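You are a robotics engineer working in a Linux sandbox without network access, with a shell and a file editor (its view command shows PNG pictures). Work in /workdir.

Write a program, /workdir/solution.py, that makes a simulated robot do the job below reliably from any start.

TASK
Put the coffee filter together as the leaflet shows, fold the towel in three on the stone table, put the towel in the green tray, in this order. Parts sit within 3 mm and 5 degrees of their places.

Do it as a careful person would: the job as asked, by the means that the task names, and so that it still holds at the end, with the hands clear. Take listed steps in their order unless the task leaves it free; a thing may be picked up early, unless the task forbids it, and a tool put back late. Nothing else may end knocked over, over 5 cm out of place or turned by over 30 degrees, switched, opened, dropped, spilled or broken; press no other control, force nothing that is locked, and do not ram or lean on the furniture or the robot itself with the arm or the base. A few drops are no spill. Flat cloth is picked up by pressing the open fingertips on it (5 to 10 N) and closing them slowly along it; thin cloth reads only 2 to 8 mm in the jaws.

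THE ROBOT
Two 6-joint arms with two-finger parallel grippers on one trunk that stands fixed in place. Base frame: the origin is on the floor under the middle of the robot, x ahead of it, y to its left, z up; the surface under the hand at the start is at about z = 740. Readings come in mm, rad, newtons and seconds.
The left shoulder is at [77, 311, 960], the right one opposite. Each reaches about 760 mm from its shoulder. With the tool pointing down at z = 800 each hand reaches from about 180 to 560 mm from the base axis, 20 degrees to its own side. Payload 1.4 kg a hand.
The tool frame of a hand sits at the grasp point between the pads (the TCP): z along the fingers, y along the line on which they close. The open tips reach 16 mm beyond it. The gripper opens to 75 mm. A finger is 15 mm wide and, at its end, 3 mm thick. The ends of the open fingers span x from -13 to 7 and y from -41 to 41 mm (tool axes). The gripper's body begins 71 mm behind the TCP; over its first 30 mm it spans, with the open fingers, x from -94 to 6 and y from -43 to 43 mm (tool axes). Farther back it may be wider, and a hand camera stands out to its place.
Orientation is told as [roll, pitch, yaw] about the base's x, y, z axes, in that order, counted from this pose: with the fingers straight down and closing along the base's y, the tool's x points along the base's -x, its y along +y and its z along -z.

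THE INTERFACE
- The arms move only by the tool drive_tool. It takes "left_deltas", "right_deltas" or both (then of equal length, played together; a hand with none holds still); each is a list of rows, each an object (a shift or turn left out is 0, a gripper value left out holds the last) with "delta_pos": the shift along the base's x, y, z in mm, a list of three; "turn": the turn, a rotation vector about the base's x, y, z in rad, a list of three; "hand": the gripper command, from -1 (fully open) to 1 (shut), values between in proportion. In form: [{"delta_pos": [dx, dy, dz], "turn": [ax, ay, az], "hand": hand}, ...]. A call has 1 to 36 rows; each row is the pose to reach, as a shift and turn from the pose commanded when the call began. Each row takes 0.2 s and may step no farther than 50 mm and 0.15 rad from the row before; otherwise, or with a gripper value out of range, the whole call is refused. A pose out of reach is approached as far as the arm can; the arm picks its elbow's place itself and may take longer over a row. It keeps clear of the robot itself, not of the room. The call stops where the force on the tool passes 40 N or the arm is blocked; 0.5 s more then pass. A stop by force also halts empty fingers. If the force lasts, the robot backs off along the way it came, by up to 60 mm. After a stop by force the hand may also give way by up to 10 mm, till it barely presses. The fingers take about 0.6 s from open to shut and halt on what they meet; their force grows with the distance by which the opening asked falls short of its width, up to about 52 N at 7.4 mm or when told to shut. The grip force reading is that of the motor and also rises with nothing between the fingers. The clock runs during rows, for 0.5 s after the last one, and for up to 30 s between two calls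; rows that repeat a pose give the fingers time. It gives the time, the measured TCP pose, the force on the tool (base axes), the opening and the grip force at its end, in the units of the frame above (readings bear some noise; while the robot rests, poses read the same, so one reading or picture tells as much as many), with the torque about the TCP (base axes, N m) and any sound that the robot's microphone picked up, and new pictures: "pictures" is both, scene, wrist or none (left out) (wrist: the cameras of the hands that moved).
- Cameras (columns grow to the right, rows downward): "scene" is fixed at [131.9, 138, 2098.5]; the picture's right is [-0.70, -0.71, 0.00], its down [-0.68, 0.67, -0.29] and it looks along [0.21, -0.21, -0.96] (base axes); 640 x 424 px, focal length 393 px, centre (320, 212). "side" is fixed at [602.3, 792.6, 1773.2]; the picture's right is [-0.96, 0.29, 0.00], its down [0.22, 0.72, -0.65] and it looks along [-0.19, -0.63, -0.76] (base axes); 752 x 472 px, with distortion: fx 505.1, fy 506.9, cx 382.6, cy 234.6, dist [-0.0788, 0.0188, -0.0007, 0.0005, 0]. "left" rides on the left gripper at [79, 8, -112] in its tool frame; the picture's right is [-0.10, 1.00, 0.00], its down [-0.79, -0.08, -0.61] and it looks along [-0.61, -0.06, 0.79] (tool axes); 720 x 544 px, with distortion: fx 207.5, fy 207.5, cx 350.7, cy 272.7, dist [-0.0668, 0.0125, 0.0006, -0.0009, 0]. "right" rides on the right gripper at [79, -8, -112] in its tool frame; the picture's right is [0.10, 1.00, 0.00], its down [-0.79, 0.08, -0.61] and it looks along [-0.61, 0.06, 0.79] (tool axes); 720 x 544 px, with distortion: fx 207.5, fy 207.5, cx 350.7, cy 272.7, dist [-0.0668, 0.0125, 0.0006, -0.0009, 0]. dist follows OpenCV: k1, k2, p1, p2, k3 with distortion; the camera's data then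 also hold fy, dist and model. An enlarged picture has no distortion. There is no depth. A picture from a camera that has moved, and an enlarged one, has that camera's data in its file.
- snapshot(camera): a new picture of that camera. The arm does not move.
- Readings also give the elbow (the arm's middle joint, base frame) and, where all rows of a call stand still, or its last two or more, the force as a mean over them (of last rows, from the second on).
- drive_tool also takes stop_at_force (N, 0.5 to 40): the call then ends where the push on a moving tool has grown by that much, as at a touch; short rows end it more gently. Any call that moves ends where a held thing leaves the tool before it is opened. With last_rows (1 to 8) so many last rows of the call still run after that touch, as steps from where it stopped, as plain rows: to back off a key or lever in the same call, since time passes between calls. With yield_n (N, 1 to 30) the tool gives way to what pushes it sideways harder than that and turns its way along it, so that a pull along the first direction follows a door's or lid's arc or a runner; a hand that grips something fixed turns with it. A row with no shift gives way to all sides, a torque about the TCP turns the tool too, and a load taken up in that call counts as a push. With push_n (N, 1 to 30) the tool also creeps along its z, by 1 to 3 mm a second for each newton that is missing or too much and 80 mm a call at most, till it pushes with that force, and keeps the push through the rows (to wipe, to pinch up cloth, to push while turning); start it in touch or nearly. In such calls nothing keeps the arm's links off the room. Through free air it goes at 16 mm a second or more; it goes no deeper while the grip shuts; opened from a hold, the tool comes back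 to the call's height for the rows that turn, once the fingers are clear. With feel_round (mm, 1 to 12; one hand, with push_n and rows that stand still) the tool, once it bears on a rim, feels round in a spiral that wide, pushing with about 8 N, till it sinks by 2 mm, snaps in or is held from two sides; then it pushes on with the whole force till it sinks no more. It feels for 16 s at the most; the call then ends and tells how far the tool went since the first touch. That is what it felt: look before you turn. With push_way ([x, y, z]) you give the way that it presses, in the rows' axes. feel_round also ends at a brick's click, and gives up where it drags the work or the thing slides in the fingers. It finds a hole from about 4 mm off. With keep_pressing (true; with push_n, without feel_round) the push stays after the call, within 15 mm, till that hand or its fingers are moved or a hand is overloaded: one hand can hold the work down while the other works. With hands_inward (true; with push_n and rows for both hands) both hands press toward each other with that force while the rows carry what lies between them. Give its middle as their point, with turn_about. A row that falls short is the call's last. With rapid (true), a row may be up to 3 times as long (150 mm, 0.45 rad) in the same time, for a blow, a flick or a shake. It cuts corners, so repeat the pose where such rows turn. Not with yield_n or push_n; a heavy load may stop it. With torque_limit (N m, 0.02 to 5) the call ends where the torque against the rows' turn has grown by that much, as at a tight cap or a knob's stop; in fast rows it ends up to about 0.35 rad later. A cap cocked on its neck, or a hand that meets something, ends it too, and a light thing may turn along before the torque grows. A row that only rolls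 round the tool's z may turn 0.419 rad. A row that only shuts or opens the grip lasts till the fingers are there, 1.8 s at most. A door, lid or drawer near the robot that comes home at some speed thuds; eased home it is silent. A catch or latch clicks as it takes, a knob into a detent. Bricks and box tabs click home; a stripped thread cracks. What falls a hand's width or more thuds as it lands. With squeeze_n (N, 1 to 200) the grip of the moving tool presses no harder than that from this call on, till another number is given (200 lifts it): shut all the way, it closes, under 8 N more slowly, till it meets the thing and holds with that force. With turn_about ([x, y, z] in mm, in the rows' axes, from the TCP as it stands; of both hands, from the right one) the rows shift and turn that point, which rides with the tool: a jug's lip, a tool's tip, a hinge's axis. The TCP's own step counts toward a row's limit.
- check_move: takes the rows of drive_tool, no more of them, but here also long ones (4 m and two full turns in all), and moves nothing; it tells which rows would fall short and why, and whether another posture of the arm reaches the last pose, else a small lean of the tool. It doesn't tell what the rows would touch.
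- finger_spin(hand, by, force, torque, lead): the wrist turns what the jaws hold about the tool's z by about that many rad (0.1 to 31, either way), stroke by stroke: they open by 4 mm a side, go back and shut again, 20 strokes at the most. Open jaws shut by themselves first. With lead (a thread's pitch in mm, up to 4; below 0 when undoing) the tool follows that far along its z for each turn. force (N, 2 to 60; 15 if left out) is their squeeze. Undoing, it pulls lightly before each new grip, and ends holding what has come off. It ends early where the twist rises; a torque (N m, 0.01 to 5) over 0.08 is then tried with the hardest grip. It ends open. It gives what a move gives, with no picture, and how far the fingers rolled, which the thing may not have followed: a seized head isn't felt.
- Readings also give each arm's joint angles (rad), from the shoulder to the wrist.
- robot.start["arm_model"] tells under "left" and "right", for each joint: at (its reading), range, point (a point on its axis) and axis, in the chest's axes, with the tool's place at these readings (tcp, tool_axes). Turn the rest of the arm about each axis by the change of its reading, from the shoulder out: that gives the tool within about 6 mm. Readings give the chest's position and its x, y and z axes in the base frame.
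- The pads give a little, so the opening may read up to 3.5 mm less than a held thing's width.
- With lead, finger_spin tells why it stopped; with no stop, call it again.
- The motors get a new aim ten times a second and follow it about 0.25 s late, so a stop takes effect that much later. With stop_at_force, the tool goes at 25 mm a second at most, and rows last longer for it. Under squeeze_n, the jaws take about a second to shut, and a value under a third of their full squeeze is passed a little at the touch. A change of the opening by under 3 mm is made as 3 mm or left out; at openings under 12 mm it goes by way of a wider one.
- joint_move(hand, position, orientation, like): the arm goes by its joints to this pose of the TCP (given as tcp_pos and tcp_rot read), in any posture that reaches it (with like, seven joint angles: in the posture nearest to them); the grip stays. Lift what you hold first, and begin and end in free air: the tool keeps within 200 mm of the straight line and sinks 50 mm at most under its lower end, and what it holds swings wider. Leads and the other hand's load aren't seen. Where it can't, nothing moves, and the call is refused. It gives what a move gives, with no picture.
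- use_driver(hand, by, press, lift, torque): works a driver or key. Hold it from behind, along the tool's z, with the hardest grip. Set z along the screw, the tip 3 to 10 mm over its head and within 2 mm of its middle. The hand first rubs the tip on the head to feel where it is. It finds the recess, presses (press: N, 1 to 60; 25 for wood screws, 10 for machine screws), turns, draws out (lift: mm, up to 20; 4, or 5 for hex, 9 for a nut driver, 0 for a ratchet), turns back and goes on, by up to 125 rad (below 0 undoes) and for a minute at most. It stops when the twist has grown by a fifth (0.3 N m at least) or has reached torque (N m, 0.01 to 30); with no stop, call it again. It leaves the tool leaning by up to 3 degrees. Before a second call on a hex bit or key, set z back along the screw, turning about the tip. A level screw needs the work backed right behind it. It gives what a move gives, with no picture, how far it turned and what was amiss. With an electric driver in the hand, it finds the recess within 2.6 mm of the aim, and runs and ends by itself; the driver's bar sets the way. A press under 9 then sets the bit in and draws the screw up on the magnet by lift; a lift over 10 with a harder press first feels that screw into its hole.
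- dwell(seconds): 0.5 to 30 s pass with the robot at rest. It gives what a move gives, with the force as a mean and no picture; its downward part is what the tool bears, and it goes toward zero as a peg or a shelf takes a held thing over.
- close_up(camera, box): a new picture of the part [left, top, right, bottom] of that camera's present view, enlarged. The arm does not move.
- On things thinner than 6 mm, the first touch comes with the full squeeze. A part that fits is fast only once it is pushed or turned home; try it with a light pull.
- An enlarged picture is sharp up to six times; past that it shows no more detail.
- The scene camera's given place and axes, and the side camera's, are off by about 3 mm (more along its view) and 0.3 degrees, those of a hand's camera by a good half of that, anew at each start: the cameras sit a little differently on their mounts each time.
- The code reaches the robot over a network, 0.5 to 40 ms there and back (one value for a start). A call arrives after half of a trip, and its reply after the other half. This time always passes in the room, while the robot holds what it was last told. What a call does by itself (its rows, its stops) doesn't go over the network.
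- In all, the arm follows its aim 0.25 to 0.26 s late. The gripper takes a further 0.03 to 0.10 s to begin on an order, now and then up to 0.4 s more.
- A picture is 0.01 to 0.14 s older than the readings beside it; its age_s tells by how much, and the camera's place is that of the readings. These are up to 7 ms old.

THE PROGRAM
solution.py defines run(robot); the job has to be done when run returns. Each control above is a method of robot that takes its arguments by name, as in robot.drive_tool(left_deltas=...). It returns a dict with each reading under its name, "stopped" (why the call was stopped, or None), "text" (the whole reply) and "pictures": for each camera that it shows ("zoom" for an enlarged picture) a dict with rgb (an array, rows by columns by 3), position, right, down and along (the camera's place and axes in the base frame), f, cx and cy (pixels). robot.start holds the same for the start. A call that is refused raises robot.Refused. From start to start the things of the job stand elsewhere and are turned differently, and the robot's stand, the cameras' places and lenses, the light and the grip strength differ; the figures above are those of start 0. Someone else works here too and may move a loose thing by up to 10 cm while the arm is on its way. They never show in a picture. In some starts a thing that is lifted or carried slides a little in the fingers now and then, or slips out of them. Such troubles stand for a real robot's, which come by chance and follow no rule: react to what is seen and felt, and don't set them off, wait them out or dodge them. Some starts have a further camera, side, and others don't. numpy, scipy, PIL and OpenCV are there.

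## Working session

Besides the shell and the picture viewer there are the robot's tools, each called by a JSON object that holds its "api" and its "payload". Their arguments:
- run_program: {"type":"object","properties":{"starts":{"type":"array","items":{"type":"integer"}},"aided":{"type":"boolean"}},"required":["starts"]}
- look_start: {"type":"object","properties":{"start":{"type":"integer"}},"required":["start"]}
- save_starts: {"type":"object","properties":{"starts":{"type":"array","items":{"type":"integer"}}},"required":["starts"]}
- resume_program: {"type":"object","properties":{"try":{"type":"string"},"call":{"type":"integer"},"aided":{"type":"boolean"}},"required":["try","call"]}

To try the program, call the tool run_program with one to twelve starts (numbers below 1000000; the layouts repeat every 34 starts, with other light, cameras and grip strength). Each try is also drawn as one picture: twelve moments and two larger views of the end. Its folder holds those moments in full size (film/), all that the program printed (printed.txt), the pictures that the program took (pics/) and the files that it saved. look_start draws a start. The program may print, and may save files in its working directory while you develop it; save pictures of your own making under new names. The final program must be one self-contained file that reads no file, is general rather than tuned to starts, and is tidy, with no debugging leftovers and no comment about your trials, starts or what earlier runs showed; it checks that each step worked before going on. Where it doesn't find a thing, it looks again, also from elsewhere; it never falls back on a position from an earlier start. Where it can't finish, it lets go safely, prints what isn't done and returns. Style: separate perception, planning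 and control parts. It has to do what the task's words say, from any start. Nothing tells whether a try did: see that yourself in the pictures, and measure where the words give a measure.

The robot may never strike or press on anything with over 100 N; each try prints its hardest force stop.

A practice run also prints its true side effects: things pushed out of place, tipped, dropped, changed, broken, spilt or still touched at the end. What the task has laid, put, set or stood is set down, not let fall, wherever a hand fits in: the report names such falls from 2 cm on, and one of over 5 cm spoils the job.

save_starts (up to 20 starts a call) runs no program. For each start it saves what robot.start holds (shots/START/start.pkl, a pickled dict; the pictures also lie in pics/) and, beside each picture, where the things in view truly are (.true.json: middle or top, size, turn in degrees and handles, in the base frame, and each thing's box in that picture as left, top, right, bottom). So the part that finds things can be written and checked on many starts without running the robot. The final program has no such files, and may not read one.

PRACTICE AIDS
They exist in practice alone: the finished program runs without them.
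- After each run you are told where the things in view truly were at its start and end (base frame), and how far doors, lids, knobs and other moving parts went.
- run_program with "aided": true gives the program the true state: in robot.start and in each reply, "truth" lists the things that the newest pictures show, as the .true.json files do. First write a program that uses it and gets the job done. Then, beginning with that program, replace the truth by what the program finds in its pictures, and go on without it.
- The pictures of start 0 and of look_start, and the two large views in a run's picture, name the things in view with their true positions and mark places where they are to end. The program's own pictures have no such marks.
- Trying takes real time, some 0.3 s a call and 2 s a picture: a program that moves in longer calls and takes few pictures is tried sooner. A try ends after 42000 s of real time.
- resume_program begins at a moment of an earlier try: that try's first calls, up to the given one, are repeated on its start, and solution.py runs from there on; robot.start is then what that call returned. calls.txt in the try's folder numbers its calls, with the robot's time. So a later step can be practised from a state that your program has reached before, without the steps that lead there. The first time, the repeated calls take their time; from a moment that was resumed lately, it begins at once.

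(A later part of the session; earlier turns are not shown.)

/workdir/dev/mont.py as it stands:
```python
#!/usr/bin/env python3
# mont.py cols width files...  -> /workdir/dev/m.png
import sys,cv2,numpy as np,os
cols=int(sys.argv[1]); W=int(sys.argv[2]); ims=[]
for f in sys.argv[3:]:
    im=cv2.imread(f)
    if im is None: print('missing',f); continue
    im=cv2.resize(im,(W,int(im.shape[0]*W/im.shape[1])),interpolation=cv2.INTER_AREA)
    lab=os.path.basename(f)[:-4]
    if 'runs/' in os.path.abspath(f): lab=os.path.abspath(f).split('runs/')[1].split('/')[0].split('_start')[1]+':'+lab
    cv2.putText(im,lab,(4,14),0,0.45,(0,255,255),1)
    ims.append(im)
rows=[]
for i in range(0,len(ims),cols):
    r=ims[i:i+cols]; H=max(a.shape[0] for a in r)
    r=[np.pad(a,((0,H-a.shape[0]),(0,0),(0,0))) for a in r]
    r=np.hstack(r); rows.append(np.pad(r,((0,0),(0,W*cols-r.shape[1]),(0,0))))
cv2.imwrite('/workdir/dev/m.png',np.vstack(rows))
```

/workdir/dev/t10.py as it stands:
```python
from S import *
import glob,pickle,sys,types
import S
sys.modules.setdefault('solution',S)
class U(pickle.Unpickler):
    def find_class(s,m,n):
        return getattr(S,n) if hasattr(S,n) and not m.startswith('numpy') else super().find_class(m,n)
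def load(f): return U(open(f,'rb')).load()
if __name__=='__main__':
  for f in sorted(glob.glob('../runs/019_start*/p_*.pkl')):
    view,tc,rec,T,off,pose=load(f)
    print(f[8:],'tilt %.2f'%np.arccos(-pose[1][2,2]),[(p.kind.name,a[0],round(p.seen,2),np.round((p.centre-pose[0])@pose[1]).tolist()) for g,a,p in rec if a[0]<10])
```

{"api": "run_program", "payload": {"starts": [0,5,13,17,19,26], "aided": true}}

```text
start 0: the program ran to its end; ended at 409 s after 448 calls; force stops 0; side effects: none; picture: runs/020_start0/film.png
truly, at the start (base frame, mm): plain filter cup middle [513.0, 236.0, 777.0], turned -84.0 degrees; pierced filter chamber middle [397.0, 287.0, 779.0], turned 83.0 degrees; filter plunger middle [232.0, 169.0, 773.0], turned 129.0 degrees; filter lid middle [407.0, 206.0, 761.0], turned 90.0 degrees; towel middle [470.0, -72.0, 768.0], its own corners [[510.0, -87.0, 741.0], [473.0, -181.0, 741.0], [502.0, -144.0, 776.0], [420.0, -24.0, 743.0]], 16% lying open; stone table top [545.0, -100.0, 740.0], turned -90.0 degrees; towel tray top [346.0, -455.0, 744.0], turned -83.0 degrees; coffee filter board middle [372.0, 206.0, 744.0], turned -90.0 degrees; green tray middle [346.0, -455.0, 751.0], turned -83.0 degrees
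truly, at the end (base frame, mm): plain filter cup middle [512.0, 239.0, 777.0], turned -89.0 degrees; pierced filter chamber middle [513.0, 239.0, 833.0], turned 74.0 degrees; filter plunger middle [511.0, 238.0, 831.0], turned -165.0 degrees; filter lid middle [513.0, 239.0, 873.0], turned 123.0 degrees; towel middle [470.0, -72.0, 768.0], its own corners [[510.0, -87.0, 741.0], [473.0, -181.0, 741.0], [502.0, -144.0, 776.0], [420.0, -24.0, 743.0]], 16% lying open; stone table top [545.0, -100.0, 740.0], turned -90.0 degrees; towel tray top [346.0, -455.0, 744.0], turned -83.0 degrees; green tray middle [346.0, -455.0, 751.0], turned -83.0 degrees; coffee filter board middle [373.0, 206.0, 744.0], turned -90.0 degrees

start 5: the program ran to its end; ended at 366 s after 423 calls; force stops 0; side effects: none; picture: runs/020_start5/film.png
truly, at the start (base frame, mm): plain filter cup middle [520.0, 223.0, 777.0], turned -105.0 degrees; pierced filter chamber middle [410.0, 92.0, 779.0], turned 19.0 degrees; filter plunger middle [330.0, 228.0, 773.0], turned -115.0 degrees; filter lid middle [554.0, 114.0, 758.0], turned -5.0 degrees; towel middle [460.0, -211.0, 760.0], its own corners [[526.0, -224.0, 741.0], [477.0, -284.0, 741.0], [451.0, -330.0, 753.0], [359.0, -89.0, 741.0]], 29% lying open; stone table top [595.0, -150.0, 740.0], turned -90.0 degrees; towel tray top [441.0, -485.0, 744.0], turned -75.0 degrees; coffee filter board middle [406.0, 174.0, 744.0], turned -84.0 degrees; green tray middle [441.0, -485.0, 751.0], turned -75.0 degrees
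truly, at the end (base frame, mm): plain filter cup middle [541.0, 221.0, 777.0], turned -107.0 degrees; pierced filter chamber middle [540.0, 221.0, 833.0], turned 39.0 degrees; filter plunger middle [539.0, 220.0, 831.0], turned -112.0 degrees; filter lid middle [540.0, 220.0, 873.0], turned 3.0 degrees; towel middle [460.0, -211.0, 760.0], its own corners [[526.0, -224.0, 741.0], [477.0, -284.0, 741.0], [451.0, -330.0, 753.0], [359.0, -89.0, 741.0]], 29% lying open; stone table top [595.0, -150.0, 740.0], turned -90.0 degrees; towel tray top [441.0, -485.0, 744.0], turned -75.0 degrees; coffee filter board middle [406.0, 174.0, 744.0], turned -84.0 degrees; green tray middle [441.0, -485.0, 751.0], turned -75.0 degrees

start 13: the program ran to its end; ended at 384 s after 419 calls; force stops 0; side effects: none; picture: runs/020_start13/film.png
truly, at the start (base frame, mm): plain filter cup middle [590.0, 328.0, 775.0], turned 15.0 degrees; pierced filter chamber middle [496.0, 327.0, 782.0], turned 87.0 degrees; filter plunger middle [287.0, 407.0, 773.0], turned 166.0 degrees; filter lid middle [318.0, 296.0, 759.0], turned 180.0 degrees; towel middle [381.0, 87.0, 769.0], its own corners [[437.0, 78.0, 741.0], [448.0, -15.0, 741.0], [449.0, 23.0, 771.0], [369.0, 187.0, 741.0]], 17% lying open; stone table top [595.0, 50.0, 740.0], turned -90.0 degrees; towel tray top [450.0, -303.0, 744.0], turned -104.0 degrees; coffee filter board middle [425.0, 373.0, 744.0], turned -89.0 degrees; green tray middle [450.0, -303.0, 751.0], turned -104.0 degrees
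truly, at the end (base frame, mm): plain filter cup middle [647.0, 380.0, 768.0], turned 95.0 degrees; pierced filter chamber middle [729.0, 419.0, 768.0], turned -78.0 degrees; filter plunger middle [764.0, 421.0, 755.0], turned 162.0 degrees; filter lid middle [318.0, 296.0, 759.0], turned 180.0 degrees; towel middle [381.0, 87.0, 769.0], its own corners [[437.0, 78.0, 741.0], [448.0, -15.0, 741.0], [449.0, 23.0, 771.0], [369.0, 187.0, 741.0]], 17% lying open; stone table top [595.0, 50.0, 740.0], turned -90.0 degrees; towel tray top [450.0, -303.0, 744.0], turned -104.0 degrees; coffee filter board middle [425.0, 373.0, 744.0], turned -89.0 degrees; coffee filter leaflet middle [871.0, 245.0, 873.0], turned -96.0 degrees; green tray middle [450.0, -303.0, 751.0], turned -104.0 degrees; snack board middle [630.0, 535.0, 504.0], turned -90.0 degrees

start 17: the program ran to its end; ended at 613 s after 600 calls; force stops 0; side effects: none; picture: runs/020_start17/film.png
truly, at the start (base frame, mm): plain filter cup middle [533.0, 164.0, 776.0], turned -52.0 degrees; pierced filter chamber middle [339.0, 163.0, 782.0], turned 92.0 degrees; filter plunger middle [216.0, 98.0, 771.0], turned 155.0 degrees; filter lid middle [409.0, 165.0, 761.0], turned 92.0 degrees; towel middle [385.0, -124.0, 770.0], its own corners [[435.0, -132.0, 741.0], [400.0, -218.0, 741.0], [434.0, -193.0, 776.0], [354.0, -11.0, 741.0]], 16% lying open; stone table top [545.0, -150.0, 740.0], turned -90.0 degrees; towel tray top [376.0, -465.0, 744.0], turned -90.0 degrees; coffee filter board middle [374.0, 164.0, 744.0], turned -88.0 degrees; green tray middle [376.0, -465.0, 751.0], turned -90.0 degrees
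truly, at the end (base frame, mm): plain filter cup middle [520.0, 158.0, 777.0], turned -38.0 degrees; pierced filter chamber middle [520.0, 158.0, 833.0], turned 101.0 degrees; filter plunger middle [216.0, 98.0, 771.0], turned 155.0 degrees; filter lid middle [409.0, 165.0, 761.0], turned 92.0 degrees; towel middle [385.0, -124.0, 770.0], its own corners [[435.0, -132.0, 741.0], [400.0, -218.0, 741.0], [434.0, -193.0, 776.0], [354.0, -11.0, 741.0]], 16% lying open; stone table top [545.0, -150.0, 740.0], turned -90.0 degrees; towel tray top [376.0, -465.0, 744.0], turned -90.0 degrees; coffee filter board middle [374.0, 164.0, 744.0], turned -88.0 degrees; green tray middle [376.0, -465.0, 751.0], turned -90.0 degrees

start 19: the program ran to its end; ended at 322 s after 349 calls; force stops 0; side effects: none; picture: runs/020_start19/film.png
truly, at the start (base frame, mm): plain filter cup middle [247.0, 187.0, 774.0], turned -2.0 degrees; pierced filter chamber middle [344.0, 296.0, 782.0], turned 2.0 degrees; filter plunger middle [257.0, 329.0, 773.0], turned 26.0 degrees; filter lid middle [422.0, 345.0, 758.0], turned 4.0 degrees; towel middle [381.0, -62.0, 764.0], its own corners [[422.0, -57.0, 741.0], [394.0, -155.0, 741.0], [406.0, -154.0, 761.0], [314.0, -8.0, 773.0]], 18% lying open; stone table top [545.0, -50.0, 740.0], turned -90.0 degrees; towel tray top [380.0, -394.0, 744.0], turned -85.0 degrees; coffee filter board middle [349.0, 266.0, 744.0], turned -90.0 degrees; green tray middle [380.0, -394.0, 751.0], turned -85.0 degrees
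truly, at the end (base frame, mm): plain filter cup middle [259.0, 213.0, 777.0], turned -21.0 degrees; pierced filter chamber middle [259.0, 213.0, 833.0], turned -36.0 degrees; filter plunger middle [258.0, 213.0, 831.0], turned -55.0 degrees; filter lid middle [259.0, 214.0, 873.0], turned -29.0 degrees; towel middle [381.0, -62.0, 764.0], its own corners [[422.0, -57.0, 741.0], [394.0, -155.0, 741.0], [406.0, -154.0, 761.0], [314.0, -8.0, 773.0]], 18% lying open; stone table top [545.0, -50.0, 740.0], turned -90.0 degrees; towel tray top [380.0, -394.0, 744.0], turned -85.0 degrees; coffee filter board middle [349.0, 266.0, 744.0], turned -90.0 degrees; green tray middle [380.0, -394.0, 751.0], turned -85.0 degrees

start 26: the program ran to its end; ended at 452 s after 490 calls; force stops 0; side effects: none; picture: runs/020_start26/film.png
truly, at the start (base frame, mm): plain filter cup middle [471.0, 193.0, 775.0], turned 101.0 degrees; pierced filter chamber middle [300.0, 181.0, 780.0], turned -120.0 degrees; filter plunger middle [266.0, 315.0, 770.0], turned 42.0 degrees; filter lid middle [468.0, 271.0, 761.0], turned 94.0 degrees; towel middle [447.0, -4.0, 765.0], its own corners [[497.0, -13.0, 741.0], [463.0, -102.0, 741.0], [459.0, -91.0, 743.0], [472.0, 127.0, 741.0]], 20% lying open; stone table top [595.0, -50.0, 740.0], turned -90.0 degrees; towel tray top [384.0, -338.0, 744.0], turned -92.0 degrees; coffee filter board middle [433.0, 269.0, 744.0], turned -86.0 degrees; green tray middle [384.0, -338.0, 751.0], turned -92.0 degrees
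truly, at the end (base frame, mm): plain filter cup middle [450.0, 218.0, 777.0], turned 114.0 degrees; pierced filter chamber middle [450.0, 217.0, 833.0], turned -105.0 degrees; filter plunger middle [449.0, 219.0, 831.0], turned -38.0 degrees; filter lid middle [450.0, 217.0, 873.0], turned -171.0 degrees; towel middle [447.0, -4.0, 765.0], its own corners [[497.0, -13.0, 741.0], [463.0, -102.0, 741.0], [459.0, -91.0, 743.0], [472.0, 127.0, 741.0]], 20% lying open; stone table top [595.0, -50.0, 740.0], turned -90.0 degrees; towel tray top [384.0, -338.0, 744.0], turned -92.0 degrees; green tray middle [384.0, -338.0, 751.0], turned -92.0 degrees; coffee filter board middle [434.0, 269.0, 744.0], turned -86.0 degrees
```

```bash
cd /workdir/runs; for s in 0 5 13 17 19 26; do echo == $s; grep -E "^(NOTE|STEP|EXC|Fail|.*Error|.*Failure)" 020_start$s/log.txt | sed "s/'//g; s/  */ /g" | cut -c1-190; done
```

```text
== 0
STEP survey [] built 0 [cup, chamber, plunger, lid]
STEP relocate [cup] True built 0 [cup, chamber, plunger, lid]
NOTE #132 before chamber B [-2.7 0.3 6.4 6.2 0.5] {cha: ([2, 1, 70], 6)} cup [498. 236. 777.] 0
NOTE #136 after chamber B [ 0.7 1.2 -1.3 0.3 0.1] {cha: ([1, 1, 56], 0)} cup [500. 237. 777.] 0
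NOTE #164 before chamber C [-2.7 0.6 4.9 6. -0.1] {cha: ([1, 1, 68], 6)} cup [503. 238. 777.] 0
NOTE #169 after chamber C [-0.2 0.6 -1. 0. 0.1] {cha: ([0, 0, 57], 2)} cup [504. 238. 777.] 0
NOTE #197 before chamber A [ 0.6 0.9 3.8 -0.5 0.1] {cha: ([0, 2, 69], 2)} cup [508. 238. 777.] 0
NOTE #201 after chamber A stop [-1.5 1.3 0. 0.7 1.1] {cha: ([1, 2, 57], 1)} cup [505. 238. 777.] 0
NOTE #217 before chamber B [-2.6 -0.1 5.8 5.9 -0.3] {cha: ([1, 1, 70], 5)} cup [506. 239. 777.] 0
NOTE #221 after chamber B [ 0.2 0.9 -1.4 0.7 0.5] {cha: ([1, 1, 57], 2)} cup [506. 239. 777.] 1
NOTE #251 before chamber C [ 0.7 -0.1 7.7 5.2 -0.1] {cha: ([4, 1, 73], 4)} cup [509. 239. 777.] 0
NOTE #256 after chamber C [ 2.4 1. -1.3 1.7 0.8] {cha: ([2, 1, 57], 2)} cup [511. 239. 777.] 1
STEP in_place [chamber] True built 1 [plunger, lid]
STEP add [chamber] True built 2 [plunger, lid]
NOTE #294 before plunger A [-0.2 0.7 3.7 -0.3 0.6] {cha: ([0, 0, 56], 0), plu: ([0, 1, 118], 1)} cup [511. 239. 777.] 0
NOTE #296 after plunger A [-4. 0.5 2.7 0.1 0. ] {cha: ([-1, 1, 56], 0), plu: ([-2, 2, 57], 1)} cup [511. 239. 777.] 0
STEP in_place [plunger] True built 2 [lid]
STEP add [plunger] True built 3 [lid]
NOTE #351 before lid B [-2.4 -0.4 6.2 5.8 0.2] {cha: ([-1, 1, 56], 0), plu: ([-2, -1, 54], 0), lid: ([-3, 1, 108], 6)} cup [511. 239. 777.] 0
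NOTE #355 after lid B [ 3.4 0.3 -0.7 0.2 0.1] {cha: ([1, 0, 56], 1), plu: ([0, -1, 54], 1), lid: ([2, 0, 96], 1)} cup [511. 239. 777.] 1
NOTE #381 before lid C [-2.2 0.6 5.8 5.9 -0.4] {cha: ([0, 0, 56], 0), plu: ([-1, -1, 54], 0), lid: ([-1, 1, 108], 6)} cup [511. 239. 777.] 0
NOTE #386 after lid C [ 5.1 0.8 -0.3 0.5 0.5] {cha: ([3, 0, 56], 2), plu: ([2, -2, 54], 2), lid: ([4, 0, 97], 1)} cup [512. 239. 777.] 2
NOTE #402 before lid A [ 0.3 0.6 3.1 -0.3 0.1] {cha: ([-1, 0, 56], 0), plu: ([-2, -2, 54], 0), lid: ([-1, 0, 105], 1)} cup [512. 239. 777.] 0
NOTE #406 after lid A stop [ 1.4 0.9 0. -0.2 0.3] {cha: ([-1, 0, 56], 0), plu: ([-2, -2, 54], 0), lid: ([0, 1, 96], 1)} cup [512. 239. 777.] 0
NOTE #421 before lid B [-2.3 0.1 6.4 5.7 -0.3] {cha: ([-1, 0, 56], 0), plu: ([-2, -2, 54], 0), lid: ([-3, 0, 109], 5)} cup [512. 239. 777.] 0
NOTE #425 after lid B [ 2.6 1. -0.9 0.4 0. ] {cha: ([1, 0, 56], 1), plu: ([-1, -2, 54], 1), lid: ([2, 0, 96], 1)} cup [512. 239. 777.] 1
NOTE #437 before lid C [-2.5 -0.8 4.7 6.2 0.6] {cha: ([0, -1, 56], 0), plu: ([-2, -2, 54], 0), lid: ([-2, -1, 107], 6)} cup [512. 239. 777.] 0
NOTE #442 after lid C [ 1.5 -0.2 -0.8 0.8 0.6] {cha: ([1, 0, 56], 0), plu: ([0, -1, 54], 0), lid: ([2, 0, 96], 0)} cup [512. 239. 777.] 0
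STEP in_place [lid] True built 3 []
STEP add [lid] True built 4 []
NOTE #447 END 0 {cha: ([1, 0, 56], 0), plu: ([-1, -1, 54], 0), lid: ([1, 0, 96], 0)} cup [512. 239. 777.] 0
== 5
STEP survey [] built 0 [cup, chamber, plunger, lid]
NOTE #91 before chamber B [-2.1 0.1 5. 5.9 0.8] {cha: ([1, 1, 70], 6)} cup [520. 223. 777.] 0
NOTE #95 after chamber B [ 2.2 1.7 -2.3 0.5 0. ] {cha: ([1, 1, 56], 0)} cup [523. 225. 777.] 0
NOTE #121 before chamber C [ 0.7 0.2 7.1 5.1 -0.8] {cha: ([3, -1, 71], 6)} cup [528. 226. 777.] 0
NOTE #126 after chamber C [ 5.3 0.7 -2.2 -0.3 0.1] {cha: ([1, 0, 56], 0)} cup [533. 225. 777.] 0
NOTE #156 before chamber A [ 0.2 0.2 4.1 -0.4 0.4] {cha: ([0, 1, 68], 1)} cup [537. 222. 777.] 0
NOTE #160 after chamber A stop [-4.2 0. 6. 0.7 0.6] {cha: ([-3, 2, 63], 2)} cup [537. 222. 777.] 0
NOTE #181 before chamber B [-2.8 -0.5 4.9 5.8 0.5] {cha: ([1, 0, 69], 7)} cup [537. 222. 777.] 0
NOTE #185 after chamber B [ 9.5 1. 2. -1.3 0.2] {cha: ([6, 1, 59], 1)} cup [542. 222. 778.] 7
NOTE #202 before chamber C [-2.2 0.6 5.6 5.8 -1.2] {cha: ([1, 0, 70], 6)} cup [538. 222. 777.] 0
NOTE #207 after chamber C [ 1.5 1.9 -2. -0.1 0.3] {cha: ([1, 0, 56], 1)} cup [539. 222. 777.] 1
STEP in_place [chamber] True built 1 [plunger, lid]
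STEP add [chamber] True built 2 [plunger, lid]
NOTE #247 before plunger A [-0.6 0.4 3.5 -0.4 0.2] {cha: ([1, -1, 56], 0), plu: ([0, -1, 120], 1)} cup [538. 222. 777.] 0
NOTE #249 after plunger A [-2.1 -1.7 2.4 -0.4 0. ] {cha: ([1, -1, 56], 0), plu: ([-1, -1, 59], 1)} cup [538. 222. 777.] 0
STEP in_place [plunger] True built 2 [lid]
STEP add [plunger] True built 3 [lid]
NOTE #287 before lid B [-2.5 0.5 5.2 5.9 -0.1] {cha: ([1, -1, 56], 0), plu: ([1, -1, 54], 0), lid: ([-1, 0, 107], 6)} cup [538. 222. 777.] 0
NOTE #291 after lid B [ 4.4 1.5 -0.7 0.7 0.5] {cha: ([1, -1, 56], 1), plu: ([1, -1, 54], 1), lid: ([3, -1, 96], 1)} cup [540. 222. 777.] 1
NOTE #321 before lid C [-2.7 -0.1 6.5 6. 0.4] {cha: ([-1, -1, 56], 0), plu: ([-1, -2, 54], 0), lid: ([-3, 0, 108], 7)} cup [539. 222. 777.] 0
NOTE #326 after lid C [ 4.5 1.1 -0.9 0.5 1.1] {cha: ([1, -1, 56], 2), plu: ([1, -1, 54], 2), lid: ([3, -1, 96], 1)} cup [540. 222. 777.] 2
NOTE #364 before lid A [ 2.6 0.2 5.4 -0.5 0.5] {cha: ([0, -1, 56], 0), plu: ([-2, -2, 54], 0), lid: ([1, -1, 108], 1)} cup [539. 222. 777.] 0
NOTE #368 after lid A stop [ 0. -0.4 7.3 2.3 3.4] {cha: ([0, -1, 56], 0), plu: ([-2, -2, 54], 0), lid: ([-1, -1, 102], 5)} cup [539. 222. 777.] 0
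NOTE #384 before lid B [-3.1 -0.5 6. 5.9 0. ] {cha: ([0, -1, 56], 0), plu: ([-2, -2, 54], 0), lid: ([-3, -1, 108], 7)} cup [539. 222. 777.] 0
NOTE #388 after lid B [ 2.6 -1. -1. -0.3 0.1] {cha: ([0, -1, 56], 1), plu: ([-1, -2, 54], 1), lid: ([2, -1, 96], 0)} cup [540. 222. 777.] 1
NOTE #412 before lid C [-2.4 0.2 5.9 6. 0.1] {cha: ([0, -1, 56], 0), plu: ([-2, -2, 54], 0), lid: ([-1, -1, 109], 6)} cup [540. 222. 777.] 0
NOTE #417 after lid C [ 6.6 -0.3 -0.4 -0.3 0.2] {cha: ([3, -1, 56], 2), plu: ([1, -1, 54], 2), lid: ([5, -1, 97], 0)} cup [542. 222. 777.] 2
STEP in_place [lid] True built 3 []
STEP add [lid] True built 4 []
NOTE #422 END 0 {cha: ([-1, 0, 56], 0), plu: ([-2, -1, 54], 0), lid: ([-1, -1, 96], 0)} cup [541. 221. 777.] 0
== 13
STEP survey [] built 0 [cup, chamber, plunger, lid]
STEP relocate [cup] True built 0 [cup, chamber, plunger, lid]
NOTE #137 before chamber B [-3.4 1. 5.2 5.6 0.5] {cha: ([0, 1, 69], 6)} cup [561. 362. 777.] 0
NOTE #141 after chamber B [ 4.7 1.5 -1.1 -0.9 0.6] {cha: ([0, 0, 57], 1)} cup [568. 364. 777.] 0
NOTE #162 before chamber C [-1.7 0.4 5.4 4.5 0.2] {cha: ([2, 1, 69], 5)} cup [568. 364. 777.] 0
NOTE #167 after chamber C [ 4.3 -0. -2.3 -0.6 0.9] {cha: ([0, 0, 56], 1)} cup [573. 367. 777.] 0
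NOTE #203 before chamber A [ 1.5 1.4 6.1 -0.4 0.3] {cha: ([1, 2, 71], 1)} cup [573. 367. 777.] 0
NOTE #207 after chamber A stop [-2.4 0.3 -2. 0.1 0.1] {cha: ([-1, 1, 56], 1)} cup [572. 367. 777.] 0
NOTE #243 before chamber B [-2.1 1.9 8.1 2.9 0.7] {cha: ([-1, 3, 73], 4)} cup [572. 367. 777.] 0
NOTE #247 after chamber B [ 0.9 1.8 -2.8 0.5 0.1] {cha: ([0, 1, 56], 1)} cup [573. 369. 777.] 1
NOTE #281 before chamber C [-2.7 0.3 5.7 1.8 0.3] {cha: ([-1, 0, 71], 2)} cup [572. 370. 777.] 0
NOTE #286 after chamber C [-1.7 -1. -2.3 0.8 0.1] {cha: ([1, 1, 56], 1)} cup [571. 370. 777.] 1
STEP in_place [chamber] True built 1 [plunger, lid]
STEP add [chamber] True built 2 [plunger, lid]
NOTE #326 before plunger A [ 0.9 0.4 4.9 -0.3 0.2] {cha: ([0, 0, 56], 0), plu: ([0, 0, 121], 0)} cup [571. 370. 777.] 0
NOTE #328 after plunger A stop [-0.6 -0.3 60. -0.2 0. ] {cha: ([0, 0, 56], 0), plu: ([-2, 0, 117], 3)} cup [571. 370. 777.] 0
STEP in_place [plunger] False built 2 [lid]
STEP add [plunger] False built 2 [lid]
EXC Traceback (most recent call last):
 raise Failure("a part of the filter is not to be found upright")
<run_path>.Failure: a part of the filter is not to be found upright
== 17
STEP survey [] built 0 [cup, chamber, plunger, lid]
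STEP relocate [cup] True built 0 [cup, chamber, plunger, lid]
NOTE #130 before chamber B [-2.2 -0.2 6.6 6.2 0. ] {cha: ([1, 0, 72], 6)} cup [508. 162. 777.] 0
NOTE #134 after chamber B [ 4.5 -0. -2.4 -0.5 0.1] {cha: ([1, 0, 56], 1)} cup [512. 161. 777.] 0
NOTE #170 before chamber C [-0.2 0.5 7.7 5.5 0.3] {cha: ([3, 0, 73], 6)} cup [514. 160. 777.] 0
NOTE #175 after chamber C [ 2.2 0.2 -3.2 0.4 0.2] {cha: ([2, 0, 56], 0)} cup [515. 160. 777.] 0
NOTE #192 before chamber A [ 0. 0.3 4.2 -0.5 -0.2] {cha: ([0, 1, 70], 1)} cup [515. 160. 777.] 0
NOTE #196 after chamber A [ 0.6 -0.1 -2.2 -0.7 0.1] {cha: ([0, 1, 57], 1)} cup [515. 160. 777.] 0
NOTE #215 before chamber B [-2.3 -0.2 6. 6. -0. ] {cha: ([1, 0, 72], 6)} cup [515. 160. 777.] 0
NOTE #219 after chamber B [ 5.7 -0. -2.2 -0.3 0.1] {cha: ([1, 0, 57], 1)} cup [520. 159. 777.] 1
NOTE #229 before chamber C [-2. -0.5 5.7 5.8 -0. ] {cha: ([1, 0, 71], 6)} cup [519. 159. 777.] 0
NOTE #234 after chamber C [ 1.6 -1.3 -2.7 -0.2 0.6] {cha: ([1, 0, 56], 1)} cup [520. 158. 777.] 1
STEP in_place [chamber] True built 1 [plunger, lid]
STEP add [chamber] True built 2 [plunger, lid]
STEP relocate [plunger] False built 2 [plunger, lid]
STEP survey [] built 2 [plunger, lid]
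STEP relocate [plunger] False built 2 [plunger, lid]
STEP survey [] built 2 [plunger, lid]
STEP relocate [plunger] False built 2 [plunger, lid]
STEP survey [] built 2 [plunger, lid]
STEP relocate [plunger] False built 2 [plunger, lid]
STEP survey [] built 2 [plunger, lid]
STEP relocate [plunger] False built 2 [plunger, lid]
STEP survey [] built 2 [plunger, lid]
STEP relocate [plunger] False built 2 [plunger, lid]
STEP survey [] built 2 [plunger, lid]
STEP relocate [plunger] False built 2 [plunger, lid]
STEP survey [] built 2 [plunger, lid]
STEP relocate [plunger] False built 2 [plunger, lid]
STEP survey [] built 2 [plunger, lid]
STEP relocate [plunger] False built 2 [plunger, lid]
STEP survey [] built 2 [plunger, lid]
STEP relocate [plunger] False built 2 [plunger, lid]
STEP survey [] built 2 [plunger, lid]
STEP relocate [plunger] False built 2 [plunger, lid]
EXC Traceback (most recent call last):
 raise Failure(f"the {self.ORDER[self.built].name} does not go into its place")
<run_path>.Failure: the plunger does not go into its place
== 19
STEP survey [] built 0 [cup, chamber, plunger, lid]
STEP relocate [cup] True built 0 [cup, chamber, plunger, lid]
NOTE #123 before chamber B [-2. 0.4 5.3 7.2 -0. ] {cha: ([3, -1, 70], 8)} cup [246. 223. 777.] 0
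NOTE #127 after chamber B [ 8.2 0.2 -1.2 -1.1 0.1] {cha: ([1, 0, 57], 1)} cup [253. 218. 777.] 0
NOTE #141 before chamber C [-3. -0.3 5.7 4.8 -0.2] {cha: ([0, 1, 70], 6)} cup [255. 217. 777.] 0
NOTE #146 after chamber C [ 0.9 -0.9 0.8 0.4 0.2] {cha: ([1, 0, 59], 2)} cup [255. 217. 777.] 0
NOTE #162 before chamber A [ 0.7 0.3 3.9 -0.9 -0.2] {cha: ([0, 1, 70], 1)} cup [255. 217. 777.] 0
NOTE #166 after chamber A stop [-3.5 0.2 3.9 2.8 3.4] {cha: ([-1, 2, 62], 3)} cup [255. 217. 777.] 1
NOTE #178 before chamber B [-2.6 1.1 6.3 5.5 -0.7] {cha: ([2, 1, 71], 6)} cup [255. 217. 777.] 0
NOTE #182 after chamber B [ 0.8 -0.5 -1.7 0.2 0.2] {cha: ([2, -1, 57], 2)} cup [255. 217. 777.] 0
NOTE #194 before chamber C [-1.9 0.4 6.7 4.5 -0.4] {cha: ([1, 0, 72], 5)} cup [257. 216. 777.] 0
NOTE #199 after chamber C [ 3. -0.5 0.2 0.2 0.1] {cha: ([1, 0, 59], 2)} cup [258. 214. 777.] 0
STEP in_place [chamber] True built 1 [plunger, lid]
STEP add [chamber] True built 2 [plunger, lid]
NOTE #223 before plunger A [-0.2 -0.4 3.1 0.5 -0. ] {cha: ([0, -1, 56], 0), plu: ([-1, -1, 119], 1)} cup [258. 214. 777.] 0
NOTE #225 after plunger A [-2.1 -1.7 1.2 0.3 0. ] {cha: ([-1, -1, 56], 0), plu: ([-2, -1, 56], 0)} cup [258. 214. 777.] 0
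STEP in_place [plunger] True built 2 [lid]
STEP add [plunger] True built 3 [lid]
NOTE #258 before lid B [-2.6 0.1 5.5 6.1 -0.1] {cha: ([-1, -1, 56], 0), plu: ([-3, 0, 54], 0), lid: ([-2, 0, 108], 6)} cup [258. 214. 777.] 0
NOTE #262 after lid B [ 0.2 1.3 -0.4 -2.7 2.8] {cha: ([1, -1, 56], 0), plu: ([-1, -1, 54], 0), lid: ([2, -2, 96], 0)} cup [258. 214. 777.] 0
NOTE #277 before lid C [-3.1 0.1 5.8 4.8 -0.5] {cha: ([-1, -1, 56], 0), plu: ([-3, -1, 54], 0), lid: ([-4, 0, 108], 5)} cup [259. 214. 777.] 0
NOTE #282 after lid C [ 1.1 -0.7 0.4 0.4 0. ] {cha: ([-1, -1, 56], 0), plu: ([-3, -1, 54], 0), lid: ([-1, -2, 97], 1)} cup [259. 214. 777.] 0
NOTE #299 before lid A [-0.3 -0.5 3.6 -0.8 0. ] {cha: ([0, -1, 56], 0), plu: ([-2, -1, 54], 0), lid: ([-1, -1, 106], 1)} cup [259. 214. 777.] 0
NOTE #303 after lid A stop [-0.2 -0.6 -0. 0.1 1.1] {cha: ([-1, -1, 56], 0), plu: ([-3, -1, 54], 0), lid: ([-1, -1, 96], 0)} cup [259. 214. 777.] 0
NOTE #320 before lid B [-2.5 0.3 5.7 4.6 -0.5] {cha: ([-1, -1, 56], 0), plu: ([-3, -1, 54], 0), lid: ([-2, 0, 109], 5)} cup [259. 214. 777.] 0
NOTE #324 after lid B [ 0.5 0.5 -0.2 -2.6 3.2] {cha: ([0, 0, 56], 1), plu: ([-2, 0, 54], 1), lid: ([1, -1, 96], 1)} cup [259. 213. 777.] 1
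NOTE #338 before lid C [-1.9 -0.3 6.5 4.4 0.3] {cha: ([0, -1, 56], 0), plu: ([-1, -1, 54], 0), lid: ([-1, -1, 109], 5)} cup [259. 214. 777.] 0
NOTE #343 after lid C [-0.1 -0.4 0.4 -2.6 3.2] {cha: ([1, 0, 56], 0), plu: ([-1, 0, 54], 0), lid: ([2, 0, 97], 1)} cup [259. 213. 777.] 0
STEP in_place [lid] True built 3 []
STEP add [lid] True built 4 []
NOTE #348 END 0 {cha: ([0, 0, 56], 0), plu: ([-1, 0, 54], 0), lid: ([0, 1, 96], 0)} cup [259. 213. 777.] 0
== 26
STEP survey [] built 0 [cup, chamber, plunger, lid]
STEP relocate [cup] True built 0 [cup, chamber, plunger, lid]
NOTE #107 before chamber B [-3.2 0.1 6.5 6. -0.4] {cha: ([1, 0, 72], 6)} cup [415. 222. 777.] 0
NOTE #111 after chamber B [ 5.2 -1.1 -0.5 -0.3 0.1] {cha: ([1, -1, 59], 0)} cup [419. 220. 777.] 0
NOTE #128 before chamber C [-2.5 0.8 5.6 5.7 0.7] {cha: ([0, 1, 71], 6)} cup [420. 219. 777.] 0
NOTE #133 after chamber C [ 2.5 0.3 -3.3 0.2 0.4] {cha: ([1, -1, 56], 1)} cup [422. 221. 777.] 1
NOTE #152 before chamber A [ 0.1 0.4 4.4 -0.9 -0.2] {cha: ([-1, 1, 70], 1)} cup [425. 220. 777.] 0
NOTE #156 after chamber A [-0.8 0.9 -2.5 -0.6 0.1] {cha: ([-1, -1, 56], 1)} cup [424. 221. 777.] 0
NOTE #164 before chamber B [-3. 0. 5.2 5.7 -0.2] {cha: ([0, -1, 71], 6)} cup [425. 221. 777.] 0
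NOTE #168 after chamber B [ 2.7 -0.2 -1.9 -0.1 0.2] {cha: ([2, -1, 57], 1)} cup [426. 221. 777.] 0
NOTE #200 before chamber C [-4.8 -0.4 4.1 6.1 0.4] {cha: ([-1, 0, 69], 7)} cup [427. 220. 777.] 0
NOTE #205 after chamber C [ 4.1 0.3 -2.3 -0.5 0.3] {cha: ([1, -1, 57], 1)} cup [432. 221. 777.] 0
STEP in_place [chamber] True built 1 [plunger, lid]
STEP add [chamber] True built 2 [plunger, lid]
NOTE #245 before plunger A [ 0. -0.4 5.1 0.1 0.1] {cha: ([1, 0, 56], 0), plu: ([1, 0, 121], 0)} cup [432. 221. 777.] 0
NOTE #247 after plunger A [-3.2 0.7 1.1 0.3 0. ] {cha: ([-1, 1, 56], 0), plu: ([-3, 1, 56], 1)} cup [432. 221. 777.] 0
STEP in_place [plunger] True built 2 [lid]
STEP add [plunger] True built 3 [lid]
NOTE #283 before lid B [-2.1 -0.1 6.4 5.6 0.5] {cha: ([-1, 1, 56], 0), plu: ([-3, 1, 54], 0), lid: ([-3, 2, 108], 6)} cup [432. 221. 777.] 0
NOTE #287 after lid B [ 4.4 -0.2 -0. -0.3 0.2] {cha: ([2, 1, 56], 0), plu: ([0, 1, 54], 0), lid: ([3, 1, 96], 0)} cup [433. 221. 777.] 0
NOTE #307 before lid C [-2.9 -0.1 5.9 5.8 -0.2] {cha: ([1, 1, 56], 0), plu: ([-1, 1, 54], 0), lid: ([0, 1, 106], 8)} cup [433. 221. 777.] 0
NOTE #312 after lid C [ 6.2 -0.8 0.6 0. 0.9] {cha: ([3, 0, 56], 2), plu: ([1, 0, 54], 2), lid: ([5, -2, 96], 2)} cup [436. 220. 778.] 2
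NOTE #333 before lid A [-0.6 0.1 3.9 -0.5 -1.3] {cha: ([1, 1, 56], 0), plu: ([-1, 1, 54], 0), lid: ([3, 1, 103], 3)} cup [436. 220. 777.] 0
NOTE #337 after lid A stop [ 2.1 0.8 5.5 -0.4 1.1] {cha: ([3, -1, 56], 2), plu: ([2, -1, 54], 2), lid: ([6, -2, 97], 4)} cup [437. 220. 778.] 2
NOTE #355 before lid B [-3. -0.1 5.1 6. -0.8] {cha: ([2, 0, 56], 0), plu: ([1, 0, 54], 0), lid: ([4, -1, 102], 10)} cup [436. 221. 777.] 0
NOTE #359 after lid B [ 8.3 0.1 3.1 -1.1 0.3] {cha: ([3, -1, 56], 2), plu: ([2, -1, 54], 2), lid: ([6, -2, 96], 2)} cup [445. 218. 778.] 2
NOTE #378 before lid C [-2.4 0.4 6.4 5.7 -0.3] {cha: ([1, 0, 56], 0), plu: ([0, 0, 54], 0), lid: ([4, -1, 103], 10)} cup [444. 219. 777.] 0
NOTE #383 after lid C [ 6.7 0. 3. -0.7 0. ] {cha: ([4, -1, 55], 3), plu: ([3, -1, 53], 3), lid: ([8, -3, 95], 3)} cup [449. 217. 779.] 3
NOTE #404 before lid A [ 0. 0.4 3.3 -0.3 -0.4] {cha: ([2, 0, 56], 1), plu: ([2, 0, 54], 1), lid: ([6, -1, 103], 4)} cup [448. 218. 777.] 1
NOTE #408 after lid A stop [ 3.6 -1. 4.8 -1.2 0. ] {cha: ([3, -1, 56], 3), plu: ([3, -1, 54], 3), lid: ([7, -2, 97], 5)} cup [450. 218. 778.] 3
NOTE #422 before lid B [-3.2 0.3 4.6 6.2 0. ] {cha: ([1, 0, 56], 0), plu: ([1, 1, 54], 0), lid: ([4, 1, 102], 12)} cup [449. 218. 777.] 0
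NOTE #426 after lid B [ 8.7 0.1 4.4 -1.6 0. ] {cha: ([7, -1, 56], 6), plu: ([6, 0, 54], 6), lid: ([12, -1, 96], 5)} cup [452. 218. 779.] 6
STEP put_back [lid] built 3 [lid]
STEP add [lid] False built 3 [lid]
STEP survey [] built 3 [lid]
NOTE #479 before lid C [-1.9 0.5 5.8 6.1 0.3] {cha: ([0, -1, 56], 0), plu: ([-1, 0, 54], 0), lid: ([-1, -1, 108], 6)} cup [450. 218. 777.] 0
NOTE #484 after lid C [ 1.5 -0. 0. -1.7 1.7] {cha: ([2, 0, 56], 1), plu: ([1, 1, 54], 1), lid: ([3, 0, 95], 1)} cup [451. 218. 778.] 1
STEP in_place [lid] True built 3 []
STEP add [lid] True built 4 []
NOTE #489 END 0 {cha: ([0, -1, 56], 0), plu: ([-1, 1, 54], 0), lid: ([0, -1, 96], 0)} cup [450. 218. 777.] 0
```

```bash
cd /workdir/runs; sed -n '/NOTE #326/,/STEP add/p' 020_start13/log.txt | cut -c1-260; echo; sed -n '/STEP add .*chamber/,/STEP relocate/p' 020_start17/log.txt | cut -c1-260; echo; sed -n '/NOTE #312/,/NOTE #383/p' 020_start26/log.txt | grep -v "^#" | cut -c1-200; echo; sed -n '/NOTE #95/,/NOTE #121/p' 020_start5/log.txt | cut -c1-150
```

```text
NOTE #326 before plunger A [ 0.9  0.4  4.9 -0.3  0.2] {'cha': ([0, 0, 56], 0), 'plu': ([0, 0, 121], 0)} cup [571. 370. 777.] 0
#327 t=296/411 l[6] [566.0, 369.3, 919.6] F[-6.6, -1.2, -1.8] op 11.0 {'stop_at_force': 6.0} stopped in row 2 (left hand): the force on the tool changed by as much as was asked; the commanded pose now lies on the row's line, as far along as the tool got
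NOTE #328 after  plunger A stop [-0.6 -0.3 60.  -0.2  0. ] {'cha': ([0, 0, 56], 0), 'plu': ([-2, 0, 117], 3)} cup [571. 370. 777.] 0
#329 t=298/414 l[2] [565.5, 369.2, 919.7] F[-1.1, 0.1, -0.6] op 20.2 
#330 t=299/415 l[3] [562.2, 368.2, 944.6] F[-6.2, -0.9, -1.6] op 20.2 
TRACK #332 chamber seen 0.09 moved [ 0.   3.8 -1.1] tilt 9.0/90 err [-149.9  -48.5   63.8]
STEP in_place ['plunger'] False built 2 ['lid']
STEP add ['plunger'] False built 2 ['lid']

STEP add ['chamber'] True built 2 ['plunger', 'lid']
#239 t=225/305 l[13] [197.8, 105.0, 866.9] F[-0.7, 1.1, 1.1] op 34.8  left hand out of reach, approached as far as the arm can: row 12 (row 12: the arm would meet the robot's body; short by 14.0 mm and 0.0 rad)
TRACK #241 plunger seen 0.57 moved [-2.1  0.9  4.1] tilt 16.9/18 err [1.5 3.3 1.9]
#242 t=227/308 l[2] [196.1, 102.4, 841.8] F[-0.6, 2.1, 0.8] op 34.8  left hand out of reach, approached as far as the arm can: row 2 (row 2: the arm would meet the robot's body; short by 17.0 mm and 0.07 rad)
#244 t=229/309 l[1] [196.5, 101.7, 840.8] F[0.0, 2.6, 0.8] op 34.8  left hand out of reach, approached as far as the arm can: row 1 (row 1: the arm would meet the robot's body; short by 13.0 mm and 0.052 rad)
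#246 t=230/310 l[1] [196.6, 101.6, 840.9] F[-0.4, 2.4, -0.2] op 34.8  left hand out of reach, approached as far as the arm can: row 1 (row 1: the arm would meet the robot's body; short by 14.0 mm and 0.052 rad)
#248 t=232/312 l[1] [196.6, 101.4, 840.9] F[-0.5, 1.0, 0.6] op 34.8  left hand out of reach, approached as far as the arm can: row 1 (row 1: the arm would meet the robot's body; short by 14.0 mm and 0.052 rad)
#249 t=233/312 l[4] [196.6, 101.4, 841.0] F[-0.8, 2.2, 1.1] op 34.8 {'stop_at_force': 9.0} left hand out of reach, approached as far as the arm can: row 1 (row 1: the arm would meet the robot's body; short by 12.0 mm and 0.017 rad)
#251 t=235/314 l[2] [196.7, 101.3, 841.0] F[-1.1, 2.5, 2.2] op 34.8  left hand out of reach, approached as far as the arm can: row 1 (row 1: the arm would meet the robot's body; short by 20.0 mm and 0.087 rad)
#253 t=236/315 l[2] [196.7, 101.2, 841.0] F[-0.7, 1.4, 0.3] op 34.8  left hand out of reach, approached as far as the arm can: row 1 (row 1: the arm would meet the robot's body; short by 21.0 mm and 0.087 rad)
#255 t=238/317 l[2] [196.8, 101.2, 841.0] F[-0.8, 1.5, 0.5] op 34.8  left hand out of reach, approached as far as the arm can: row 1 (row 1: the arm would meet the robot's body; short by 20.0 mm and 0.087 rad)
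#256 t=241/318 l[1] [197.6, 102.2, 840.7] F[-0.8, -1.4, -0.6] op 0.0 {'squeeze_n': 20.0}
#257 t=242/319 l[2] [197.5, 102.2, 840.6] F[0.2, -0.6, 0.7] op 0.0 {'squeeze_n': 45.0}
#258 t=242/320 l[2] [189.4, 102.2, 861.5] F[0.8, -1.1, -1.9] op 0.0 
#259 t=244/320 l[2] [188.3, 103.4, 862.6] F[1.0, -2.2, 0.0] op 20.0 
#260 t=245/322 l[5] [188.3, 103.2, 909.1] F[-0.2, 0.3, -1.5] op 20.0 
STEP relocate ['plunger'] False built 2 ['plunger', 'lid']

NOTE #312 after  lid C  [ 6.2 -0.8  0.6  0.   0.9] {'cha': ([3, 0, 56], 2), 'plu': ([1, 0, 54], 2), 'lid': ([5, -2, 96], 2)} cup [436. 220. 778.] 2
TRACK #318 lid seen 0.40 moved [-3.  -0.4  1.7] tilt 1.5/2 err [-3.2  3.4  1.3]
TRACK #318 chamber seen 1.00 moved [ 2.3  0.1 -0.4] tilt 0.2/0 err [-0.   2.8 -2.8]
TRACK #329 chamber seen 1.00 moved [-0.6 -0.6 -0.1] tilt 0.4/0 err [-1.5  1.9 -2.9]
TRACK #332 chamber seen 1.00 moved [ 0.4 -0.9  0.2] tilt 0.5/0 err [-1.1  1.  -2.7]
NOTE #333 before lid A [-0.6  0.1  3.9 -0.5 -1.3] {'cha': ([1, 1, 56], 0), 'plu': ([-1, 1, 54], 0), 'lid': ([3, 1, 103], 3)} cup [436. 220. 777.] 0
TRACK #336 lid seen 0.36 moved [-1.6  2.3  0.7] tilt 1.1/4 err [-5.   4.4  1.8]
NOTE #337 after  lid A stop [ 2.1  0.8  5.5 -0.4  1.1] {'cha': ([3, -1, 56], 2), 'plu': ([2, -1, 54], 2), 'lid': ([6, -2, 97], 4)} cup [437. 220. 778.] 2
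TRACK #341 lid seen 0.32 moved [-1.8 -0.8  1.1] tilt 2.6/4 err [-5.8  3.5  1.9]
TRACK #341 chamber seen 1.00 moved [ 1.4  0.1 -0.4] tilt 0.2/0 err [ 0.4  2.9 -3.1]
TRACK #348 chamber seen 1.00 moved [ 0.3 -0.9  0.2] tilt 0.6/0 err [ 0.   1.8 -2.9]
TRACK #351 chamber seen 1.00 moved [-0.1 -0.8  0.2] tilt 0.8/0 err [-0.2  0.9 -2.7]
TRACK #354 chamber seen 1.00 moved [-0.  -0.3  0. ] tilt 0.8/0 err [-0.2  0.6 -2.7]
NOTE #355 before lid B [-3.  -0.1  5.1  6.  -0.8] {'cha': ([2, 0, 56], 0), 'plu': ([1, 0, 54], 0), 'lid': ([4, -1, 102], 10)} cup [436. 221. 777.] 0
TRACK #358 lid seen 0.36 moved [ 0.2  0.3 -0.1] tilt 0.8/2 err [-4.9  4.3  0.3]
NOTE #359 after  lid B  [ 8.3  0.1  3.1 -1.1  0.3] {'cha': ([3, -1, 56], 2), 'plu': ([2, -1, 54], 2), 'lid': ([6, -2, 96], 2)} cup [445. 218. 778.] 2
TRACK #363 lid seen 0.31 moved [ 0.9 -0.2 -0.1] tilt 1.1/4 err [-3.6  2.7  1.2]
TRACK #363 chamber seen 1.00 moved [ 6.9 -3.2 -0.1] tilt 0.2/0 err [ 0.7  2.7 -3.2]
TRACK #372 chamber seen 1.00 moved [ 0.2 -0.9  0.2] tilt 0.5/0 err [-0.2  1.7 -2.9]
TRACK #377 chamber seen 1.00 moved [ 0.2 -0.3  0.4] tilt 0.8/0 err [-0.1  0.2 -2.6]
NOTE #378 before lid C [-2.4  0.4  6.4  5.7 -0.3] {'cha': ([1, 0, 56], 0), 'plu': ([0, 0, 54], 0), 'lid': ([4, -1, 103], 10)} cup [444. 219. 777.] 0
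TRACK #382 lid seen 0.30 moved [ 0.5  1.1 -0.5] tilt 1.1/3 err [-4.1  4.3  0.6]
NOTE #383 after  lid C  [ 6.7  0.   3.  -0.7  0. ] {'cha': ([4, -1, 55], 3), 'plu': ([3, -1, 53], 3), 'lid': ([8, -3, 95], 3)} cup [449. 217. 779.] 3

NOTE #95 after  chamber B  [ 2.2  1.7 -2.3  0.5  0. ] {'cha': ([1, 1, 56], 0)} cup [523. 225. 777.] 0
#96 t=100/125 l[3] [519.9, 223.9, 890.0] F[0.2, -0.7, -2.7] op 54.0 
#97 t=101/127 l[1] [512.6, 221.0, 897.3] F[3.3, -0.5, -0.3] op 54.0 
#99 t=102/130 l[1] [514.5, 222.8, 900.0] F[-2.8, 0.7, -0.8] op 54.0 
TRACK #101 chamber seen 0.91 moved [ 0.8  0.2 -0. ] tilt 1.7/1 err [-3.6  3.5 -3.4]
TRACK #101 cup seen 0.98 moved [ 8.7  4.9 -1.7] tilt 1.4/0 err [-4.8  3.4 -3.1]
#102 t=104/134 l[2] [526.6, 230.7, 872.8] F[-5.0, 0.2, -1.6] op 54.0 
#104 t=106/137 l[1] [523.1, 225.9, 871.7] F[2.2, -0.9, -0.2] op 54.0 
#106 t=108/140 l[1] [523.6, 224.8, 872.6] F[-0.3, -0.9, -1.4] op 54.0 
TRACK #108 chamber seen 0.86 moved [-0.5 -0.4  0.2] tilt 7.2/6 err [-3.4  1.3 -2.3]
TRACK #108 cup seen 0.90 moved [ 0.2 -2.4  1.1] tilt 2.1/0 err [-5.  1. -2.]
#109 t=110/143 l[1] [527.4, 223.8, 875.9] F[0.5, 0.1, 1.0] op 54.0 
TRACK #111 chamber seen 0.86 moved [-0.  -0.2  0.3] tilt 6.8/6 err [-3.5  1.  -2.5]
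TRACK #111 cup seen 0.97 moved [-0.6 -0.2  0.5] tilt 2.5/0 err [-5.8  0.7 -1.5]
#112 t=112/146 l[1] [522.8, 223.4, 872.5] F[6.2, -0.3, -0.8] op 54.0 
#114 t=113/149 l[1] [528.1, 222.6, 877.9] F[-0.7, -0.7, -1.4] op 54.0 
#116 t=115/152 l[1] [520.0, 225.6, 872.5] F[6.7, -0.3, 0.0] op 54.0 
#118 t=117/154 l[1] [527.1, 224.0, 876.0] F[-0.4, 0.6, 0.1] op 54.0 
TRACK #120 chamber seen 0.86 moved [0. 0. 0.] tilt 6.5/6 err [-3.3  1.6 -2.5]
TRACK #120 cup seen 1.00 moved [-0.3  0.5  0.2] tilt 2.8/0 err [-6.2  1.  -1.3]
NOTE #121 before chamber C [ 0.7  0.2  7.1  5.1 -0.8] {'cha': ([3, -1, 71], 6)} cup [528. 226. 777.] 0
```

```bash
cd /workdir/dev; python3 mont.py 4 450 ../runs/020_start26/p_318.jpg ../runs/020_start26/p_341.jpg ../runs/020_start26/p_358.jpg ../runs/020_start26/p_488.jpg ../runs/020_start17/p_241.jpg $(ls ../runs/020_start0/p_*.jpg | tail -8 | head -1) ../runs/020_start0/p_300.jpg ../runs/020_start19/p_229.jpg 2>&1 | tail -1; ls ../runs/020_start26/p_*.jpg | tail -5;  ls ../runs/020_start0/p_3[01]*.jpg; ls ../runs/020_start19/p_2[23]*.jpg
cat > t13.py <<'E'
from t10 import *
view,tc,rec,T,off,pose=load('../runs/020_start17/p_241.pkl')
print(pose[0],pose[1],view.position)
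E
python3 t13.py
```

```text
../runs/020_start26/p_468.jpg
../runs/020_start26/p_473.jpg
../runs/020_start26/p_478.jpg
../runs/020_start26/p_483.jpg
../runs/020_start26/p_488.jpg
../runs/020_start0/p_300.jpg
../runs/020_start0/p_303.jpg
../runs/020_start0/p_317.jpg
../runs/020_start19/p_222.jpg
../runs/020_start19/p_229.jpg
../runs/020_start19/p_232.jpg
[197.47 103.83 865.3 ] [[-0.58  0.75  0.32]
 [ 0.78  0.63 -0.06]
 [-0.24  0.21 -0.95]] [120.81 176.36 954.64]
```

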